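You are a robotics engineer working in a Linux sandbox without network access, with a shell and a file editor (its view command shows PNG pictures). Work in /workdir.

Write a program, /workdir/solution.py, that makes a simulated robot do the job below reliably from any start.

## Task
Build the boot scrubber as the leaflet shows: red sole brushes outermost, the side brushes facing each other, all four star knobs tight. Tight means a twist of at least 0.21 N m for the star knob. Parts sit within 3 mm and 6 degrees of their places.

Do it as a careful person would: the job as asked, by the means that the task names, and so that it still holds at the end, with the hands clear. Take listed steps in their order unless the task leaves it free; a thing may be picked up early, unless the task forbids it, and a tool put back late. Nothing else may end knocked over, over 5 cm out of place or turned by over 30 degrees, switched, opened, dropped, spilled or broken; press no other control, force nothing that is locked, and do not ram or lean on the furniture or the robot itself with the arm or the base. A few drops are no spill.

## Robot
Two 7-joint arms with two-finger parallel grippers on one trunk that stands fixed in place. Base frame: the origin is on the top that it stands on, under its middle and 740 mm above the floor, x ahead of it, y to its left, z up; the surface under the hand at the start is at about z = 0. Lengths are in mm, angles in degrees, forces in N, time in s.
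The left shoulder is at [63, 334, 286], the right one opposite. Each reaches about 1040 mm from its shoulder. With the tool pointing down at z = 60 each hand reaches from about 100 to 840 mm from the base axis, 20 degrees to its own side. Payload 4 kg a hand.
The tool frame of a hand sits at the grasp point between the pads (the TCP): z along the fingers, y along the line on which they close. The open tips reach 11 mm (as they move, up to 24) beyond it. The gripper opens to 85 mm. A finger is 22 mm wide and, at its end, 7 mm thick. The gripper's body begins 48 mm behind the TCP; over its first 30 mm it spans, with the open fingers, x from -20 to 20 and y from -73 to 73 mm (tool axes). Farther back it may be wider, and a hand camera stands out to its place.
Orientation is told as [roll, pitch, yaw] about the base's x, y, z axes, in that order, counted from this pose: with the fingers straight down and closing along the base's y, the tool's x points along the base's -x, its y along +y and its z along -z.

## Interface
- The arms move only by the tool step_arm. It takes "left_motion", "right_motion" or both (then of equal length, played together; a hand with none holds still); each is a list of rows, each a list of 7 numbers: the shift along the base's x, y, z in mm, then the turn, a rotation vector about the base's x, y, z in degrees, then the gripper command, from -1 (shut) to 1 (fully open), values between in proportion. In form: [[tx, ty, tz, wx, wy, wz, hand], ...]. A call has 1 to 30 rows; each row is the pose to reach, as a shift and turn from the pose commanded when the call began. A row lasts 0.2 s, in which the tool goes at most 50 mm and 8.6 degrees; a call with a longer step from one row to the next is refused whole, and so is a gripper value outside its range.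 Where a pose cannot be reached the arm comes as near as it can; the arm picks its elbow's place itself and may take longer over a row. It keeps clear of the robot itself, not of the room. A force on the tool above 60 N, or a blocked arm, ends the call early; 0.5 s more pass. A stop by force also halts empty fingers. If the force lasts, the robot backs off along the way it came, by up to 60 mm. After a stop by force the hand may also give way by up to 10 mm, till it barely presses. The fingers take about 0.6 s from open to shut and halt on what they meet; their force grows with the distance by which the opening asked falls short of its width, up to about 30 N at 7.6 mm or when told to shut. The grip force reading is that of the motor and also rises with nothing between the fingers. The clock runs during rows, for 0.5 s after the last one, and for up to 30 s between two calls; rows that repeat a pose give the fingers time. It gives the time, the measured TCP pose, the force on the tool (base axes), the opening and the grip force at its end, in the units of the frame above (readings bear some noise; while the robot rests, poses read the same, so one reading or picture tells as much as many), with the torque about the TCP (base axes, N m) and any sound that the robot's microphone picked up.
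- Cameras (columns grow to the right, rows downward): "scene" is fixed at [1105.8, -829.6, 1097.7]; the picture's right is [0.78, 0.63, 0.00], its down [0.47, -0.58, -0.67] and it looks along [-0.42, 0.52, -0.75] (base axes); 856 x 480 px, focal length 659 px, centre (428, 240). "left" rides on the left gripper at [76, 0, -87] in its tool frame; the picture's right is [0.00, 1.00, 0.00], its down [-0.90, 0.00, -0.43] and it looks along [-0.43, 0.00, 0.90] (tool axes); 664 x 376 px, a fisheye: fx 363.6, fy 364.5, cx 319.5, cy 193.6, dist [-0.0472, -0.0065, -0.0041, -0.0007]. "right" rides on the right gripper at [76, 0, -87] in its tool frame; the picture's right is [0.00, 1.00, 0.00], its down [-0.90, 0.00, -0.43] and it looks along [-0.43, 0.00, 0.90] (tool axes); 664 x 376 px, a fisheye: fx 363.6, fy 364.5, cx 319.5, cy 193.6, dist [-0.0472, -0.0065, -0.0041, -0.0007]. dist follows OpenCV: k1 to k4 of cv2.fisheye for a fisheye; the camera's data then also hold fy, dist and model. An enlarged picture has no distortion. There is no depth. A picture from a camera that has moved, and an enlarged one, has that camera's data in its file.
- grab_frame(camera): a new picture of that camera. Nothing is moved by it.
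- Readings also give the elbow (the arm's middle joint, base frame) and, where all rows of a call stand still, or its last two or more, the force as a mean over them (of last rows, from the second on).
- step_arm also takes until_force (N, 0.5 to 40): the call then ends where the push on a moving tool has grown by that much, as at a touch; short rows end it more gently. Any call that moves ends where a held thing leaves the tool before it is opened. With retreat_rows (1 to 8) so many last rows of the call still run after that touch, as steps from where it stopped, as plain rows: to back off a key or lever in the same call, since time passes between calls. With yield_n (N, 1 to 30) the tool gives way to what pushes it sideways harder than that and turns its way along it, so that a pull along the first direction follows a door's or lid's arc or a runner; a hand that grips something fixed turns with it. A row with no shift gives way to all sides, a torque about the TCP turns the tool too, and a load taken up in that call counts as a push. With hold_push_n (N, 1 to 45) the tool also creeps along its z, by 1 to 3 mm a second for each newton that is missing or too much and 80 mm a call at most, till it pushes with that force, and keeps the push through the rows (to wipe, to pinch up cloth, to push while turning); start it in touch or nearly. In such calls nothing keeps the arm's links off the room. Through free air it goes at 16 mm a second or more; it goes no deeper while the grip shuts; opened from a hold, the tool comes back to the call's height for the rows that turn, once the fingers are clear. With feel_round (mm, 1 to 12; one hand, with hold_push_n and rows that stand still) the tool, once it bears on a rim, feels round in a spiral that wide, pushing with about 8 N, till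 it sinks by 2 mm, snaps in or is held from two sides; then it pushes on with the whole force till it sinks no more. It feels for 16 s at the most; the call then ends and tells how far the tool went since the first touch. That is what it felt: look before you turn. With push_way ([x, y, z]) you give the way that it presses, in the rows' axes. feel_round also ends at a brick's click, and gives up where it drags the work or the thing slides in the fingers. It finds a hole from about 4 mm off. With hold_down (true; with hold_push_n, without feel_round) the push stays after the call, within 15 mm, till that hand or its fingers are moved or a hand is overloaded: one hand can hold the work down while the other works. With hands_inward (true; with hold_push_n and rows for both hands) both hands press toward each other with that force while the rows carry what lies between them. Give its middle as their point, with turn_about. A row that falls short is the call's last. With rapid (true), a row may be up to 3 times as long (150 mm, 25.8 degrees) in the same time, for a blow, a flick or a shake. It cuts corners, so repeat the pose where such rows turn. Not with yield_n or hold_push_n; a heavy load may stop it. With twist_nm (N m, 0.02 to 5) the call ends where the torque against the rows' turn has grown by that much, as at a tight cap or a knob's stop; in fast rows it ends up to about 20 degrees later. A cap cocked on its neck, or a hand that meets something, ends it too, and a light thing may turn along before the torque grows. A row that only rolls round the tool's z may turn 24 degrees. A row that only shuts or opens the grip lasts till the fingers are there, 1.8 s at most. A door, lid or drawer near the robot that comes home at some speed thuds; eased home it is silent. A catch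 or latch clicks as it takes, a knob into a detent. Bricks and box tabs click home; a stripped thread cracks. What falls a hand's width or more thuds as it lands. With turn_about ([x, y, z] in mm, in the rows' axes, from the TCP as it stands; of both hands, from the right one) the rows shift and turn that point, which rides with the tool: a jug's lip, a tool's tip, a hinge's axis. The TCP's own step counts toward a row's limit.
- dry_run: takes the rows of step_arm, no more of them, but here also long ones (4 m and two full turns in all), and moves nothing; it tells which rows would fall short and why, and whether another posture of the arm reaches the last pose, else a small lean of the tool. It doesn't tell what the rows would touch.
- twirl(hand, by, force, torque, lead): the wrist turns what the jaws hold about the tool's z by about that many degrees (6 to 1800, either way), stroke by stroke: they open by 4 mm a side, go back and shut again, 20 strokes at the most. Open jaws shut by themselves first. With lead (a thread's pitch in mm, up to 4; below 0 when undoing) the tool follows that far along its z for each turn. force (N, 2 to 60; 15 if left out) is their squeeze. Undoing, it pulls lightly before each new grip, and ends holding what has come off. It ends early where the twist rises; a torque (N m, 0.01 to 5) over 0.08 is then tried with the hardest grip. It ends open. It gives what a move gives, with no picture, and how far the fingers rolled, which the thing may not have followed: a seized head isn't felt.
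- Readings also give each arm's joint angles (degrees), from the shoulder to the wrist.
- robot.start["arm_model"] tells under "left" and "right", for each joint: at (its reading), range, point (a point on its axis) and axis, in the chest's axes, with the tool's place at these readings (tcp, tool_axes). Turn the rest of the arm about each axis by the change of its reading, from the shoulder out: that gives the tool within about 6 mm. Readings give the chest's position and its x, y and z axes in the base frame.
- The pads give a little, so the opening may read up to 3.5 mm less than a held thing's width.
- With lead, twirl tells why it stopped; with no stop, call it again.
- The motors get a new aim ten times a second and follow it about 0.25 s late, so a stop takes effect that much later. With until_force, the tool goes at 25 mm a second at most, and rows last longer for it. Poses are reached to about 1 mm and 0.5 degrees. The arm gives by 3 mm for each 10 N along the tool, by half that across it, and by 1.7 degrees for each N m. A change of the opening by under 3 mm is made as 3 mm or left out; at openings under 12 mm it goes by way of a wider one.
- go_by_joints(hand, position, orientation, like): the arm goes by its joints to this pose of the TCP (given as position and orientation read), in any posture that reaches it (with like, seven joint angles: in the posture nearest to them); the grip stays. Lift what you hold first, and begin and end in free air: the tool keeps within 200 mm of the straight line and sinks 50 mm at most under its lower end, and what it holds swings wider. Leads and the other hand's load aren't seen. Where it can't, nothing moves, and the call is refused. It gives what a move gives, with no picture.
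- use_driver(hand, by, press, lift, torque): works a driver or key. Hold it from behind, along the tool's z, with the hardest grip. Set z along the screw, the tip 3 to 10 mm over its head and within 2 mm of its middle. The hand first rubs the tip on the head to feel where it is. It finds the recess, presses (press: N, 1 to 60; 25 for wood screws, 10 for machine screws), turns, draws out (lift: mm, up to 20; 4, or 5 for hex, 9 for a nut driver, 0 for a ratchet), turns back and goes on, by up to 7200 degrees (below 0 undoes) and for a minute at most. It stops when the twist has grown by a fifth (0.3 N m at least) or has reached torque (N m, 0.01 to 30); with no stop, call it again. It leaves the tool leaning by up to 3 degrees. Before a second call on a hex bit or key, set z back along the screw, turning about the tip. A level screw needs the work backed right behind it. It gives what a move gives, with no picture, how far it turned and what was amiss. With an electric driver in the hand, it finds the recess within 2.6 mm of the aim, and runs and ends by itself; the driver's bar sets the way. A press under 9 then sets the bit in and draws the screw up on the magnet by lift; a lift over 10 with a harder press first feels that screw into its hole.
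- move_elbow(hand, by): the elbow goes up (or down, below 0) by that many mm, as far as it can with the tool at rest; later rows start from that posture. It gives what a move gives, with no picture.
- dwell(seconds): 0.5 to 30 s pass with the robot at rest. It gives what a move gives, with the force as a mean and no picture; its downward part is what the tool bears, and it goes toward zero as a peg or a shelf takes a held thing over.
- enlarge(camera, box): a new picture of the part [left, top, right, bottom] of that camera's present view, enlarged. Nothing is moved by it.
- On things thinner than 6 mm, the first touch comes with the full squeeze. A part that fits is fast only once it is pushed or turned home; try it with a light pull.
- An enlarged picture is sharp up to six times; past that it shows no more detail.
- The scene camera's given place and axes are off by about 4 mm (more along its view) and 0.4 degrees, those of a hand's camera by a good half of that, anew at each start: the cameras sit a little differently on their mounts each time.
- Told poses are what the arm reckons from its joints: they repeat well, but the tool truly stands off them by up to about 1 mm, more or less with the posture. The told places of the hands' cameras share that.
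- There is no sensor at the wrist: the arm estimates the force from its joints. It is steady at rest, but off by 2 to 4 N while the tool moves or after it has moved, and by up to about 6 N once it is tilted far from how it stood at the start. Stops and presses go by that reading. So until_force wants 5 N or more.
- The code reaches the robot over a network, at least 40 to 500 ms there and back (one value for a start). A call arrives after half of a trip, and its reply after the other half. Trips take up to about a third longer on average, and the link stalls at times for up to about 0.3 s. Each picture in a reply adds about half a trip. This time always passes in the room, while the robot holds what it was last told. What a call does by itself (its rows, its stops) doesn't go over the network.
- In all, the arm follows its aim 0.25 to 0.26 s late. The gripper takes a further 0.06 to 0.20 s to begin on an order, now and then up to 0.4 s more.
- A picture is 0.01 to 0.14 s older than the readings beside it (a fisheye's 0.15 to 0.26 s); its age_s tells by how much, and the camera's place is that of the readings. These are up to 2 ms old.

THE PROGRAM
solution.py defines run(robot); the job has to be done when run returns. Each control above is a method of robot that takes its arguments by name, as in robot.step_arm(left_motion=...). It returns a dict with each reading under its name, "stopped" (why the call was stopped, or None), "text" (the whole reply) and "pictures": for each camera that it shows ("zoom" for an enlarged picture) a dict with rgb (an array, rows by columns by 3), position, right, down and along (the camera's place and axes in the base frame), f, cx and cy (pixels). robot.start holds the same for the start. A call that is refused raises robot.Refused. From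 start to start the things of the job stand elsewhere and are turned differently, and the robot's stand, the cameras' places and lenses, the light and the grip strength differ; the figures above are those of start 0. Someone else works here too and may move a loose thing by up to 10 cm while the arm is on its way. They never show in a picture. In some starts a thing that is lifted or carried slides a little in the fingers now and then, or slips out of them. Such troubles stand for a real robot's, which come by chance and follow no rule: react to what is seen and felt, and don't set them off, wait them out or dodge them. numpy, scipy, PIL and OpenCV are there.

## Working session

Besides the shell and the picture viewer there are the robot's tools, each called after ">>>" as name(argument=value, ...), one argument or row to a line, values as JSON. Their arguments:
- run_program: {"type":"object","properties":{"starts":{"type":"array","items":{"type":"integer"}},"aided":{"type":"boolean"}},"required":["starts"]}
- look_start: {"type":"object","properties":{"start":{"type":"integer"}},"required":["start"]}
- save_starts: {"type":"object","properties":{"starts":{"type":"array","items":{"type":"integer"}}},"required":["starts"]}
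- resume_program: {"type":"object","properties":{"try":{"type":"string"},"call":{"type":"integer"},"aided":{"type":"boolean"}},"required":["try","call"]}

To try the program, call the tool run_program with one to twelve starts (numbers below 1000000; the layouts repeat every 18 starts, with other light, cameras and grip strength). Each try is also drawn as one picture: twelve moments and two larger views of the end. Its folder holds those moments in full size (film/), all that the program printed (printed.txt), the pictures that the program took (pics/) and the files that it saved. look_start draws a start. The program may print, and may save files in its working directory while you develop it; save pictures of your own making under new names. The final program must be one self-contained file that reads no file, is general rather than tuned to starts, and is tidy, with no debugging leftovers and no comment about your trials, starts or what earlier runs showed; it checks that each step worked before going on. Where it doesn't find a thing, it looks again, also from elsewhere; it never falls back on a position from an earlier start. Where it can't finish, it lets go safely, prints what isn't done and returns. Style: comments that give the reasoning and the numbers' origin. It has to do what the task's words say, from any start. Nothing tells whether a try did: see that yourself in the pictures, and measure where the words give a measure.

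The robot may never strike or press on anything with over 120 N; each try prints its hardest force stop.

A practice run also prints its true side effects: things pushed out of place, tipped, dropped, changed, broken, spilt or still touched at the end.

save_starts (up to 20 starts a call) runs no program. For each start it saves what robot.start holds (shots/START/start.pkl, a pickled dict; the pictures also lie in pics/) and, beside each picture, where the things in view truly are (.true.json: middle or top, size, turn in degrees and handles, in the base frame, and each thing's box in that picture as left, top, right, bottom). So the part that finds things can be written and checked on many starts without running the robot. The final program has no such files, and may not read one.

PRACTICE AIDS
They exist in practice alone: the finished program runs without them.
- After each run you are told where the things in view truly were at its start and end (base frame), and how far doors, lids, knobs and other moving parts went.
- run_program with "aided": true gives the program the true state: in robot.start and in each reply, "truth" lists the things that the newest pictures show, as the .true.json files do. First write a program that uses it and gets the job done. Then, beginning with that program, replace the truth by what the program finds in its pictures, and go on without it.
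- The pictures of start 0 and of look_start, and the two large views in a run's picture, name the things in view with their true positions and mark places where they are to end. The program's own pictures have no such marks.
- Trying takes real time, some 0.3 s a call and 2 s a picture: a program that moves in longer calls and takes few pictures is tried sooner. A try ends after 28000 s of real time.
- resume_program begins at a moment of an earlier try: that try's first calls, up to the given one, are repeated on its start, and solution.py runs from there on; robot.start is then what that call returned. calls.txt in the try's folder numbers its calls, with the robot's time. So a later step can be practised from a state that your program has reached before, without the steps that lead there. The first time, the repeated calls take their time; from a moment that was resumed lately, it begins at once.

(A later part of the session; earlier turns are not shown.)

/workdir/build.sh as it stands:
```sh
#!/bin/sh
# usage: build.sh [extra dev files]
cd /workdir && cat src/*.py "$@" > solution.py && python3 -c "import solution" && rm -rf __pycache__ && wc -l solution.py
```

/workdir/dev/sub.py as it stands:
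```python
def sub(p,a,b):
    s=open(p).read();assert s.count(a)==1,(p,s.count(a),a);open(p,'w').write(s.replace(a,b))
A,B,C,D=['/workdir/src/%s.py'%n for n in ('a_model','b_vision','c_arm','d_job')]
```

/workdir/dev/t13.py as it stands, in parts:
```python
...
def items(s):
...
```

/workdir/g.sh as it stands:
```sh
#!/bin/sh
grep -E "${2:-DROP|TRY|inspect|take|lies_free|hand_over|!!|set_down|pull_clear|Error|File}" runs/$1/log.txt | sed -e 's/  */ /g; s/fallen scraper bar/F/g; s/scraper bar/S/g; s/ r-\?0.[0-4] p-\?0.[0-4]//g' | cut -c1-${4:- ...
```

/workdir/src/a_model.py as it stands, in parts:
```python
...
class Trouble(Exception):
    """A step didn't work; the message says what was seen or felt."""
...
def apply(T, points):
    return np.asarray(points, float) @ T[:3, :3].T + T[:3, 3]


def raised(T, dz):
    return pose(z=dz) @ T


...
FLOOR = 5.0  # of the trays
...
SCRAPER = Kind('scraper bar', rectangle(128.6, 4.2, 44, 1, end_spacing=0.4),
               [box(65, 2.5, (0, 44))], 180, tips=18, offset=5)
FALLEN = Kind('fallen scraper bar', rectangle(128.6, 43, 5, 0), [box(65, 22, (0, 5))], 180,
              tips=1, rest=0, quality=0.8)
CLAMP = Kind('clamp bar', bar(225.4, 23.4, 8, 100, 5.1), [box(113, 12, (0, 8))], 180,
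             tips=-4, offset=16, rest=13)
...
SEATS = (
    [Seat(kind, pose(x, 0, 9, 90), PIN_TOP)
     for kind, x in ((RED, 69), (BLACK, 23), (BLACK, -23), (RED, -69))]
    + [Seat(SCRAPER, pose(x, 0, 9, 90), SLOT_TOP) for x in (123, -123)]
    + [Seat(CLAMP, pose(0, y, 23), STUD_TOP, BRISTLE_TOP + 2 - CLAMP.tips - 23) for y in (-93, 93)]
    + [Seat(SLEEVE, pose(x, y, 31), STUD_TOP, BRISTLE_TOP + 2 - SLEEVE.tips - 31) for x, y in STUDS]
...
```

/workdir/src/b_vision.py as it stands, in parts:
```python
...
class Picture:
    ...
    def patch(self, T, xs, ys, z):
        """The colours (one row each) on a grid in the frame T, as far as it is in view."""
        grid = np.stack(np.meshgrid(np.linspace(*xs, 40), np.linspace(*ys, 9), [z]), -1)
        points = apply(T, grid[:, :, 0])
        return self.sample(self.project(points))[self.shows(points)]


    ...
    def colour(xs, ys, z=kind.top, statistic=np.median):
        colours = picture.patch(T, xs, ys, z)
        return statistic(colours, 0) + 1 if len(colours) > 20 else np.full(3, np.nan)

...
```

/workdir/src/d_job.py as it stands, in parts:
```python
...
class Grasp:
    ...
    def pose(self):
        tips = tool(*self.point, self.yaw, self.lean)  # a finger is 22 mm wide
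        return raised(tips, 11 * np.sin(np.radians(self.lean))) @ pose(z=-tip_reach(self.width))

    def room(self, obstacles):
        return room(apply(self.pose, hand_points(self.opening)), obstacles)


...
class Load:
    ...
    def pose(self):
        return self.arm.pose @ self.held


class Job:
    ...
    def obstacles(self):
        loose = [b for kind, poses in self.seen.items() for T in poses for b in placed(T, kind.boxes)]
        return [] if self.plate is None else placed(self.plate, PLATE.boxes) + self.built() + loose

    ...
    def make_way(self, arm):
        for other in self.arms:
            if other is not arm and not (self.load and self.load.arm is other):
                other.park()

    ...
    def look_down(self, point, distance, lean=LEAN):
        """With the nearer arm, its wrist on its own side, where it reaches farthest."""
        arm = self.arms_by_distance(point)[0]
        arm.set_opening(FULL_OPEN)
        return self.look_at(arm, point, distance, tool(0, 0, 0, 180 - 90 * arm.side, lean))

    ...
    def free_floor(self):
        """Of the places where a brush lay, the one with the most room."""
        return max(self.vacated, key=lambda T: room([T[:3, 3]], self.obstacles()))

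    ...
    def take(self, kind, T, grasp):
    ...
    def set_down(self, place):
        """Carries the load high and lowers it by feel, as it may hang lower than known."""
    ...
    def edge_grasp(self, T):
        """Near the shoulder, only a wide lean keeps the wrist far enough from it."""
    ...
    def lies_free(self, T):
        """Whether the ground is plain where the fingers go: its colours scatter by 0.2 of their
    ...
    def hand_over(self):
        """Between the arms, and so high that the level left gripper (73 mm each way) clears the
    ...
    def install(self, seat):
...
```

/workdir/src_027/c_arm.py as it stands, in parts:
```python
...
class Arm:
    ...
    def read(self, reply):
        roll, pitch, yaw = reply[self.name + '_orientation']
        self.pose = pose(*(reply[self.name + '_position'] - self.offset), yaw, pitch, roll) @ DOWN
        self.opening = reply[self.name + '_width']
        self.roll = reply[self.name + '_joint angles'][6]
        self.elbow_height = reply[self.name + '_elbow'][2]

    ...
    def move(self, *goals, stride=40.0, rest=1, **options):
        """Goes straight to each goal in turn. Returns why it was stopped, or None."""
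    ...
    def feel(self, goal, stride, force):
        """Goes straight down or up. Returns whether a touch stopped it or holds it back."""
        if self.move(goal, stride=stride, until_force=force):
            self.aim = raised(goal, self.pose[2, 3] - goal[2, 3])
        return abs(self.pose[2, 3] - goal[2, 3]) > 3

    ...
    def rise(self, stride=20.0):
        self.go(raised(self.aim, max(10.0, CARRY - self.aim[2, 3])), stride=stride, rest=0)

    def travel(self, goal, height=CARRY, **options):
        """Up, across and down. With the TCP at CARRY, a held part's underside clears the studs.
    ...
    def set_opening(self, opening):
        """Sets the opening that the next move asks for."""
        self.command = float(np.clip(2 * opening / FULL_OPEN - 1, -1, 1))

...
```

```bash
cd /workdir && ./build.sh && awk 'length>110{print FILENAME": "FNR": "length}' solution.py; python3 -m pyflakes solution.py 2>&1 | head; diff keep/solution_029.py solution.py
```

```text
1442 solution.py
python3.13: No module named pyflakes
14a15
> from collections import defaultdict
209a211,212
> FALLEN = Kind('fallen scraper bar', rectangle(128.6, 43, 5, 0), [box(65, 22, (0, 5))], 180,
>               tips=1, rest=0, quality=0.8)
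467,468c470,472
<     if kind is CLAMP:
<         return 0.75 * b < r < 1.4 * b and g > 100
---
>     if kind in (CLAMP, FALLEN):  # steel; the scraper's face is plain all over, unlike a row of brushes
>         darkest = colour((-58, 58), (-17, 17), statistic=np.min)[1]
>         return 0.75 * b < r < 1.4 * b and g > 100 and (kind is CLAMP or darkest > 0.55 * g)
485,486c489,491
<     # A long part tells its height by its size, and one with holes also its tilt.
<     spread = (10, 10, 2, 0.1, 0.1, 10) if kind.round else (10, 10, 8, 0.1, 0.1 if kind is SCRAPER else 3, 5)
---
>     # A long part tells its height by its size, and one with holes or a wide face also its tilt.
>     tilt = {SCRAPER: (0.1, 0.1), FALLEN: (10, 5)}.get(kind, (0.1, 3))
>     spread = (10, 10, 2, 0.1, 0.1, 10) if kind.round else (10, 10, 8, *tilt, 5)
801c806
<         self.seen = {seat.kind: [] for seat in SEATS}  # loose parts, as last seen
---
>         self.seen = defaultdict(list)  # loose parts by their kind, as last seen
823c828
<             if other is not arm:
---
>             if other is not arm and not (self.load and self.load.arm is other):
914,916c919,921
<         sleeve still peeps out of that cover, and any knob on a stud may be fast on it."""
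<         taken = [self.plate @ seat.pose for seat in SEATS
<                  if seat.kind is kind and (kind is KNOB or kind is SLEEVE and seat in self.done)]
---
>         sleeve or scraper still peeps out of that cover, and any knob on a stud may be fast on it."""
>         taken = [self.plate @ seat.pose for seat in SEATS if seat.kind is kind
>                  and (kind is KNOB or kind in (SLEEVE, SCRAPER) and seat in self.done)]
921,923c926,930
<         """Parts that lie on others. A scraper can't stand there."""
<         return [T for level in HEAPS if kind is not SCRAPER
<                 for T in self.loose(picture, kind, level) if T[2, 3] > kind.rest + 5]
---
>         """Parts that lie on others. A scraper can stand on the bed of sole bristles only."""
>         if kind is SCRAPER:
>             return [T for T in self.loose(picture, kind, BRISTLE_TOP)
>                     if abs(T[2, 3] - BRISTLE_TOP) < 8 and apart(T, self.plate) < 100]
>         return [T for level in HEAPS for T in self.loose(picture, kind, level) if T[2, 3] > kind.rest + 5]
939c946
<             for other in {seat.kind for seat in SEATS if seat not in self.done}:
---
>             for other in {kind} | {seat.kind for seat in SEATS if seat not in self.done}:
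963a971,977
>     def measured(self, kind):
>         """Yields exact poses of loose parts."""
>         for rough in islice(self.search(kind), 12):
>             T = self.inspect(kind, rough)
>             if T is not None:
>                 yield T
> 
996a1011,1014
>     def free_floor(self):
>         """Of the places where a brush lay, the one with the most room."""
>         return max(self.vacated, key=lambda T: room([T[:3, 3]], self.obstacles()))
> 
1000c1018,1019
<             return [] if self.berth is None else [self.berth]
---
>             spare = [self.free_floor()] if kind is SCRAPER else []
>             return spare if self.berth is None else [self.berth]
1012,1015c1031
<         for rough in islice(self.search(kind), 12):
<             T = self.inspect(kind, rough)
<             if T is None:
<                 continue
---
>         for T in chain(self.measured(kind), self.stood_up() if kind is SCRAPER else ()):
1074c1090,1091
<         """Draws a part that lies too close to another a little aside, so that the fingers fit."""
---
>         """Draws a part that lies too close to another a little aside, so that the fingers fit.
>         A scraper would topple, but it hangs safely by its top edge and is lifted out."""
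1089c1106
<         grasp = max(grasps, key=lambda grasp: min(grasp.room(obstacles), 3)
---
>         grasp = max(grasps, key=lambda grasp: min(grasp.room(obstacles), 0 if kind is SCRAPER else 3)
1091,1098c1108,1117
<         if shift == (0, 0) or grasp.room(obstacles) < 0 or self.close_on(kind, T, grasp) is None:
<             return
<         way = pose(*T[:3, :3] @ [*shift, 0])
<         start = arm.aim
<         arm.move(raised(start, 2), raised(way @ start, 2), way @ start, stride=4, until_force=15)
<         arm.grip(grasp.opening)
<         arm.rise()
<         self.seen[kind].insert(0, way @ T)
---
>         if kind is SCRAPER:
>             if grasp.room(obstacles) > -5 and self.take(kind, T, grasp):
>                 self.set_down(self.free_floor())
>         elif shift != (0, 0) and grasp.room(obstacles) >= 0 and self.close_on(kind, T, grasp) is not None:
>             way = pose(*T[:3, :3] @ [*shift, 0])
>             start = arm.aim
>             arm.move(raised(start, 2), raised(way @ start, 2), way @ start, stride=4, until_force=15)
>             arm.grip(grasp.opening)
>             arm.rise()
>             self.seen[kind].insert(0, way @ T)
1137a1157,1233
>     # ------------------------------------------------------------------------------ a fallen scraper
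> 
>     def stood_up(self):
>         """Stands up a scraper that lies flat, and yields its pose.
> 
>         It can be taken only by its edges then, so it has to change hands: the right one lays it
>         on the sole bristles, the left one holds it upright, and the right one takes it by its
>         faces and stands it on the floor where a brush lay.
>         """
>         left = self.arms[1]
>         ledge = self.plate @ pose(0, 0, BRISTLE_TOP, 90)
>         for T in islice(self.measured(FALLEN), 5):
>             if apart(T, ledge) < 15 and abs(wrapped(heading(T) - heading(ledge), 180)) < 15:
>                 # 45 mm off its middle, the left fingers leave 18 mm of room for the right ones.
>                 yaw = self.yaws(left, FALLEN, T)[0]
>                 end = pose(*T[:2, 3], BRISTLE_TOP, yaw) @ pose(-45)
>                 if self.take(FALLEN, T, grasp_of(left, FALLEN, end, yaw, 0)):
>                     self.hand_over()
>                     yield from self.measured(SCRAPER)
>             elif self.lies_free(T) and self.take(FALLEN, T, self.edge_grasp(T)):
>                 self.set_down(ledge)
> 
>     def edge_grasp(self, T):
>         """Near the shoulder, only a wide lean keeps the wrist far enough from it."""
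>         right = self.arms[0]
>         for yaw, lean in product(self.yaws(right, FALLEN, T), (LEAN, 10, 40, 55)):
>             grasp = grasp_of(right, FALLEN, T, yaw, lean)
>             if right.reaches(grasp.pose, 10):
>                 return grasp
>         raise Trouble('the fallen scraper bar is out of reach')
> 
>     def lies_free(self, T):
>         """Whether the ground is plain where the fingers go: its colours scatter by 0.2 of their
>         mean, those of a tray's rim by 0.8. If not, the shut tips press on the scraper's face and
>         draw it toward the plainer side."""
>         if T[2, 3] > FLOOR + 5:  # it lies on something, with air beside it
>             return True
>         picture = self.look_down(T[:3, 3], 300)
>         strips = {side: picture.patch(T, (-30, 30), (25 * side, 38 * side), 0) for side in (1, -1)}
>         scatter = {side: colours.std(0).sum() / colours.mean() for side, colours in strips.items()}
>         if max(scatter.values()) < 0.35:
>             return True
>         side = min(scatter, key=scatter.get)
>         tips = replace(self.edge_grasp(T), point=apply(T, [0, -5 * side, FALLEN.top]), width=0)
>         arm, way = tips.arm, pose(*T[:2, 1] * 18 * side)
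>         self.make_way(arm)
>         arm.set_opening(0)
>         arm.travel(raised(tips.pose, 20), rest=2)
>         if arm.feel(raised(tips.pose, -10), 2, 8):
>             arm.move(way @ arm.aim, stride=2, hold_push_n=8, push_way=[0, 0, -1])
>         arm.rise()
>         self.seen[FALLEN].insert(0, way @ T)
>         return False
> 
>     def hand_over(self):
>         """Between the arms, and so high that the level left gripper (73 mm each way) clears the
>         studs. It rolls by 88 degrees only, since at 90 its pose would have no heading."""
>         right, left = self.arms
>         middle = pose(520, -60, 215)
>         upright = raised(middle, -SCRAPER.top / 2)
>         level = self.tool_at(left, middle @ pose(z=-FALLEN.top / 2), FALLEN, self.load.held)
>         grasp = grasp_of(right, SCRAPER, upright, 180, LEAN)
>         left.travel(level)
>         left.go(middle @ pose(roll=-88) @ inv(middle) @ level, rest=2)
>         try:
>             self.close_on(SCRAPER, upright, grasp)
>         except Trouble:
>             right.grip(grasp.opening)
>             right.go(raised(right.aim, 50), right.home)
>             raise
>         floor = self.free_floor()
>         self.load = Load(right, SCRAPER, floor, inv(right.pose) @ upright, inv(right.pose) @ upright)
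>         left.grip(FALLEN.width + 14)
>         left.go(pose(y=60) @ left.aim)
>         left.park()
>         self.set_down(floor)
> 
1293c1389
<                     self.seen = {kind: [] for kind in self.seen}
---
>                     self.seen.clear()
```

```bash
cd /workdir && python3 - <<'E'
exec(open('/workdir/dev/sub.py').read())
sub(B,"""    if kind in (CLAMP, FALLEN):  # steel; the scraper's face is plain all over, unlike a row of brushes
        darkest = colour((-58, 58), (-17, 17), statistic=np.min)[1]
        return 0.75 * b < r < 1.4 * b and g > 100 and (kind is CLAMP or darkest > 0.55 * g)
""","""    is_steel = 0.75 * b < r < 1.4 * b and g > 100
    if kind is CLAMP:
        return is_steel
    if kind is FALLEN:  # its face is even, unlike a row of brush ends
        return is_steel and colour((-58, 58), (-17, 17), statistic=np.min)[1] > 0.55 * g
""")
sub(D,'''    def free_floor(self):
        """Of the places where a brush lay, the one with the most room."""
        return max(self.vacated, key=lambda T: room([T[:3, 3]], self.obstacles()))
''','''    def free_floor(self):
        """Of the places where a brush lay, the one with the most room."""
        if not self.vacated:
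            raise Trouble('no floor is known to be free')
        return max(self.vacated, key=lambda T: room([T[:3, 3]], self.obstacles()))
''')
sub(D,'''            spare = [self.free_floor()] if kind is SCRAPER else []
            return spare if self.berth is None else [self.berth]
''','''            if self.berth is not None:
                return [self.berth]
            return [self.free_floor()] if kind is SCRAPER and self.vacated else []
''')
s=open(D).read()
a=s.index('            elif self.lies_free(T) and');b=s.index('    def edge_grasp(')
s=s[:a]+'''            elif side := self.crowded_side(T):
                self.drag(T, -side)
            elif self.take(FALLEN, T, self.edge_grasp(T)):
                self.set_down(ledge)

'''+s[b:]
a=s.index('    def lies_free(');b=s.index('    def hand_over(')
s=s[:a]+'''    def crowded_side(self, T):
        """The side (1 or -1) on which a finger has no room, or 0. The colours of plain ground
        scatter by 0.2 of their mean, those of a tray's rim by 0.8."""
        if T[2, 3] > FLOOR + 5:  # it lies on something, with air beside it
            return 0
        picture = self.look_down(T[:3, 3], 300)
        strips = {side: picture.patch(T, (-30, 30), (25 * side, 38 * side), 0) for side in (1, -1)}
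        scatter = {side: colours.std(0).sum() / colours.mean() for side, colours in strips.items()}
        return max(scatter, key=scatter.get) if max(scatter.values()) > 0.35 else 0

    def drag(self, T, side):
        """The shut tips press on its face and draw it aside by a little more than a finger needs."""
        tips = replace(self.edge_grasp(T), point=apply(T, [0, -5 * side, FALLEN.top]), width=0)
        arm, way = tips.arm, pose(*T[:2, 1] * 18 * side)
        self.make_way(arm)
        arm.set_opening(0)
        arm.travel(raised(tips.pose, 20), rest=2)
        if arm.feel(raised(tips.pose, -10), 2, 8):
            arm.move(way @ arm.aim, stride=2, hold_push_n=8, push_way=[0, 0, -1])
        arm.rise()
        self.seen[FALLEN].insert(0, way @ T)

'''+s[b:]
open(D,'w').write(s)
sub(D,'''        """Near the shoulder, only a wide lean keeps the wrist far enough from it."""
''','''        """The right hand's hold on it. Near the shoulder, only a wide lean keeps the wrist far
        enough from that."""
''')
E
sed -i 's/lies_free|/crowded|drag|/' g.sh
python3 dev/mkresume.py 030_start115 5
cat > dev/x_fall4.py <<'E'

def _finish(self):
    self.seen.clear()
    for s in SEATS[5:7]:
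        self.install(s); self.done.append(s)
Job.finish = _finish
E
./build.sh dev/debug.py dev/_resume.py dev/x_fall4.py; python3 -c "import solution"
```

```text
resume from 63
1567 solution.py
```

>>> resume_program(
  try="029_start115",
  call=260,
)

```text
start 115: the program ran to its end; ended at 759 s after 187 calls; force stops 0; side effects: none; picture: runs/040_start115/film.png
truly, at the start (base frame, mm): scrubber plate middle [516.0, -10.0, 53.0], turned 84.0 degrees; red sole brush middle [564.0, -290.0, 24.0], turned 91.0 degrees; black sole brush middle [622.0, -289.0, 24.0], turned 91.0 degrees; black sole brush middle [448.0, -292.0, 24.0], turned 91.0 degrees; red sole brush middle [506.0, -291.0, 24.0], turned 91.0 degrees; scraper bar middle [392.0, -296.0, 27.0], turned 91.0 degrees; clamp bar middle [619.0, 282.0, 17.0], turned 91.0 degrees; side brush middle [489.0, 279.0, 23.0], turned 91.0 degrees; scraper bar middle [352.0, -297.0, 27.0], turned 91.0 degrees; clamp bar middle [565.0, 281.0, 17.0], turned 91.0 degrees; side brush middle [389.0, 277.0, 23.0], turned 91.0 degrees; spacer sleeve middle [618.0, -439.0, 20.0], turned 91.0 degrees; spacer sleeve middle [548.0, -440.0, 20.0], turned 91.0 degrees; spacer sleeve middle [478.0, -442.0, 20.0], turned 91.0 degrees; spacer sleeve middle [408.0, -443.0, 20.0], turned 91.0 degrees; star knob middle [606.0, 440.0, 14.0], turned 91.0 degrees
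truly, at the end (base frame, mm): scrubber plate middle [516.0, -10.0, 53.0], turned 84.0 degrees; red sole brush middle [447.0, -3.0, 28.0], turned 84.0 degrees; black sole brush middle [494.0, -7.0, 28.0], turned 84.0 degrees; black sole brush middle [539.0, -12.0, 28.0], turned 84.0 degrees; red sole brush middle [585.0, -17.0, 28.0], turned 84.0 degrees; scraper bar middle [638.0, -23.0, 31.0], turned 84.0 degrees; clamp bar middle [507.0, -102.0, 27.0], turned 174.0 degrees; side brush middle [489.0, 279.0, 23.0], turned 91.0 degrees; scraper bar middle [394.0, 3.0, 31.0], turned -96.0 degrees; clamp bar middle [565.0, 281.0, 17.0], turned 91.0 degrees; side brush middle [389.0, 277.0, 23.0], turned 91.0 degrees; spacer sleeve middle [618.0, -439.0, 20.0], turned 91.0 degrees; spacer sleeve middle [548.0, -441.0, 20.0], turned 91.0 degrees; spacer sleeve middle [478.0, -442.0, 20.0], turned 91.0 degrees; spacer sleeve middle [408.0, -443.0, 20.0], turned 91.0 degrees; star knob middle [606.0, 440.0, 14.0], turned 91.0 degrees
The boot scrubber is built.
done 7 calls 250 clock 758.4 real 324 cpu 58
```

```bash
cd /workdir && ./g.sh 040_start115 "DROP|TRY|inspect|take|crowded|drag|hand_over|!!|set_down|pull_clear|Error|File|sits"
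```

```text
 inspect [F <295.1 -299.6 0.4 y88.9>] -> <293.9 -300.1 -0.0 y88.8> pic120 
 crowded_side [<293.9 -300.1 -0.0 y88.8>] -> -1 pic123 
 drag [<293.9 -300.1 -0.0 y88.8> 1] -> None pic123 
 inspect [F <275.9 -299.8 -0.0 y88.8>] -> <276.9 -300.4 -0.0 y91.5> pic131 
 crowded_side [<276.9 -300.4 -0.0 y91.5>] -> 0 pic134 
 take [F <276.9 -300.4 -0.0 y91.5> G(r [ 276.9 -300.4 1.5] y271 l40 w44/58)] -> True pic140 
>> set_down [<515.5 -10.3 47.0 y84.3>] call 141
 inspect [F <515.5 -10.3 47.0 y84.3>] -> <516.1 -9.0 47.2 y84.5> pic150 
 take [F <516.1 -9.0 47.2 y84.5> G(l [511.8 -53.8 48. ] y84 l0 w44/58)] -> True pic160 
>> set_down [<448.0 -290.0 5.0 y91.0>] call 175
 hand_over [] -> None pic168 
 inspect [S <448.0 -290.0 5.0 y91.0>] -> <448.1 -290.0 5.0 y90.7> pic185 
 take [S <448.1 -290.0 5.0 y90.7> G(r [ 448. -285. 23.] y271 l26 w5/19)] -> True pic191 
 sits [S#5] -> True pic212 [[ 0.35 -0.31 0.47 0. 0. -0.29] 1.00]
 inspect [clamp bar <617.3 282.0 10.8 y91.2>] -> <618.6 281.6 13.0 y91.2> pic216 
 take [clamp bar <618.6 281.6 13.0 y91.2> G(l [619. 265.6 9. ] y91 l26 w24/38)] -> True pic222 
 sits [clamp bar#6] -> True pic245 [[ 0.11 1.37 -0.35 0. -0. -0.23] 1.00]
```

```bash
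cd /workdir && ./build.sh && awk 'length>110{print FILENAME": "FNR": "length}' solution.py; python3 -c "import solution" && grep -n -i -E "debug|log\.txt|open\(|pickle|truth|start ?[0-9]|trial" solution.py; cp solution.py keep/solution_041.py; rm -rf src_041; cp -r src src_041; md5sum solution.py; python3 - <<'E'
import ast,re
s=open('/workdir/solution.py').read();t=ast.parse(s)
names=set()
for n in ast.walk(t):
    if isinstance(n,(ast.FunctionDef,ast.ClassDef)): names.add(n.name)
    elif isinstance(n,ast.Name) and isinstance(n.ctx,ast.Store): names.add(n.id)
    elif isinstance(n,ast.alias): names.add((n.asname or n.name).split('.')[0])
print('used once:',[n for n in names if len(re.findall(r'\b'+n+r'\b',s))<2])
E
```

```text
1449 solution.py
c53afe35afaf343f55b7784816dbb5d5  solution.py
used once: ['__post_init__', 'run']
```

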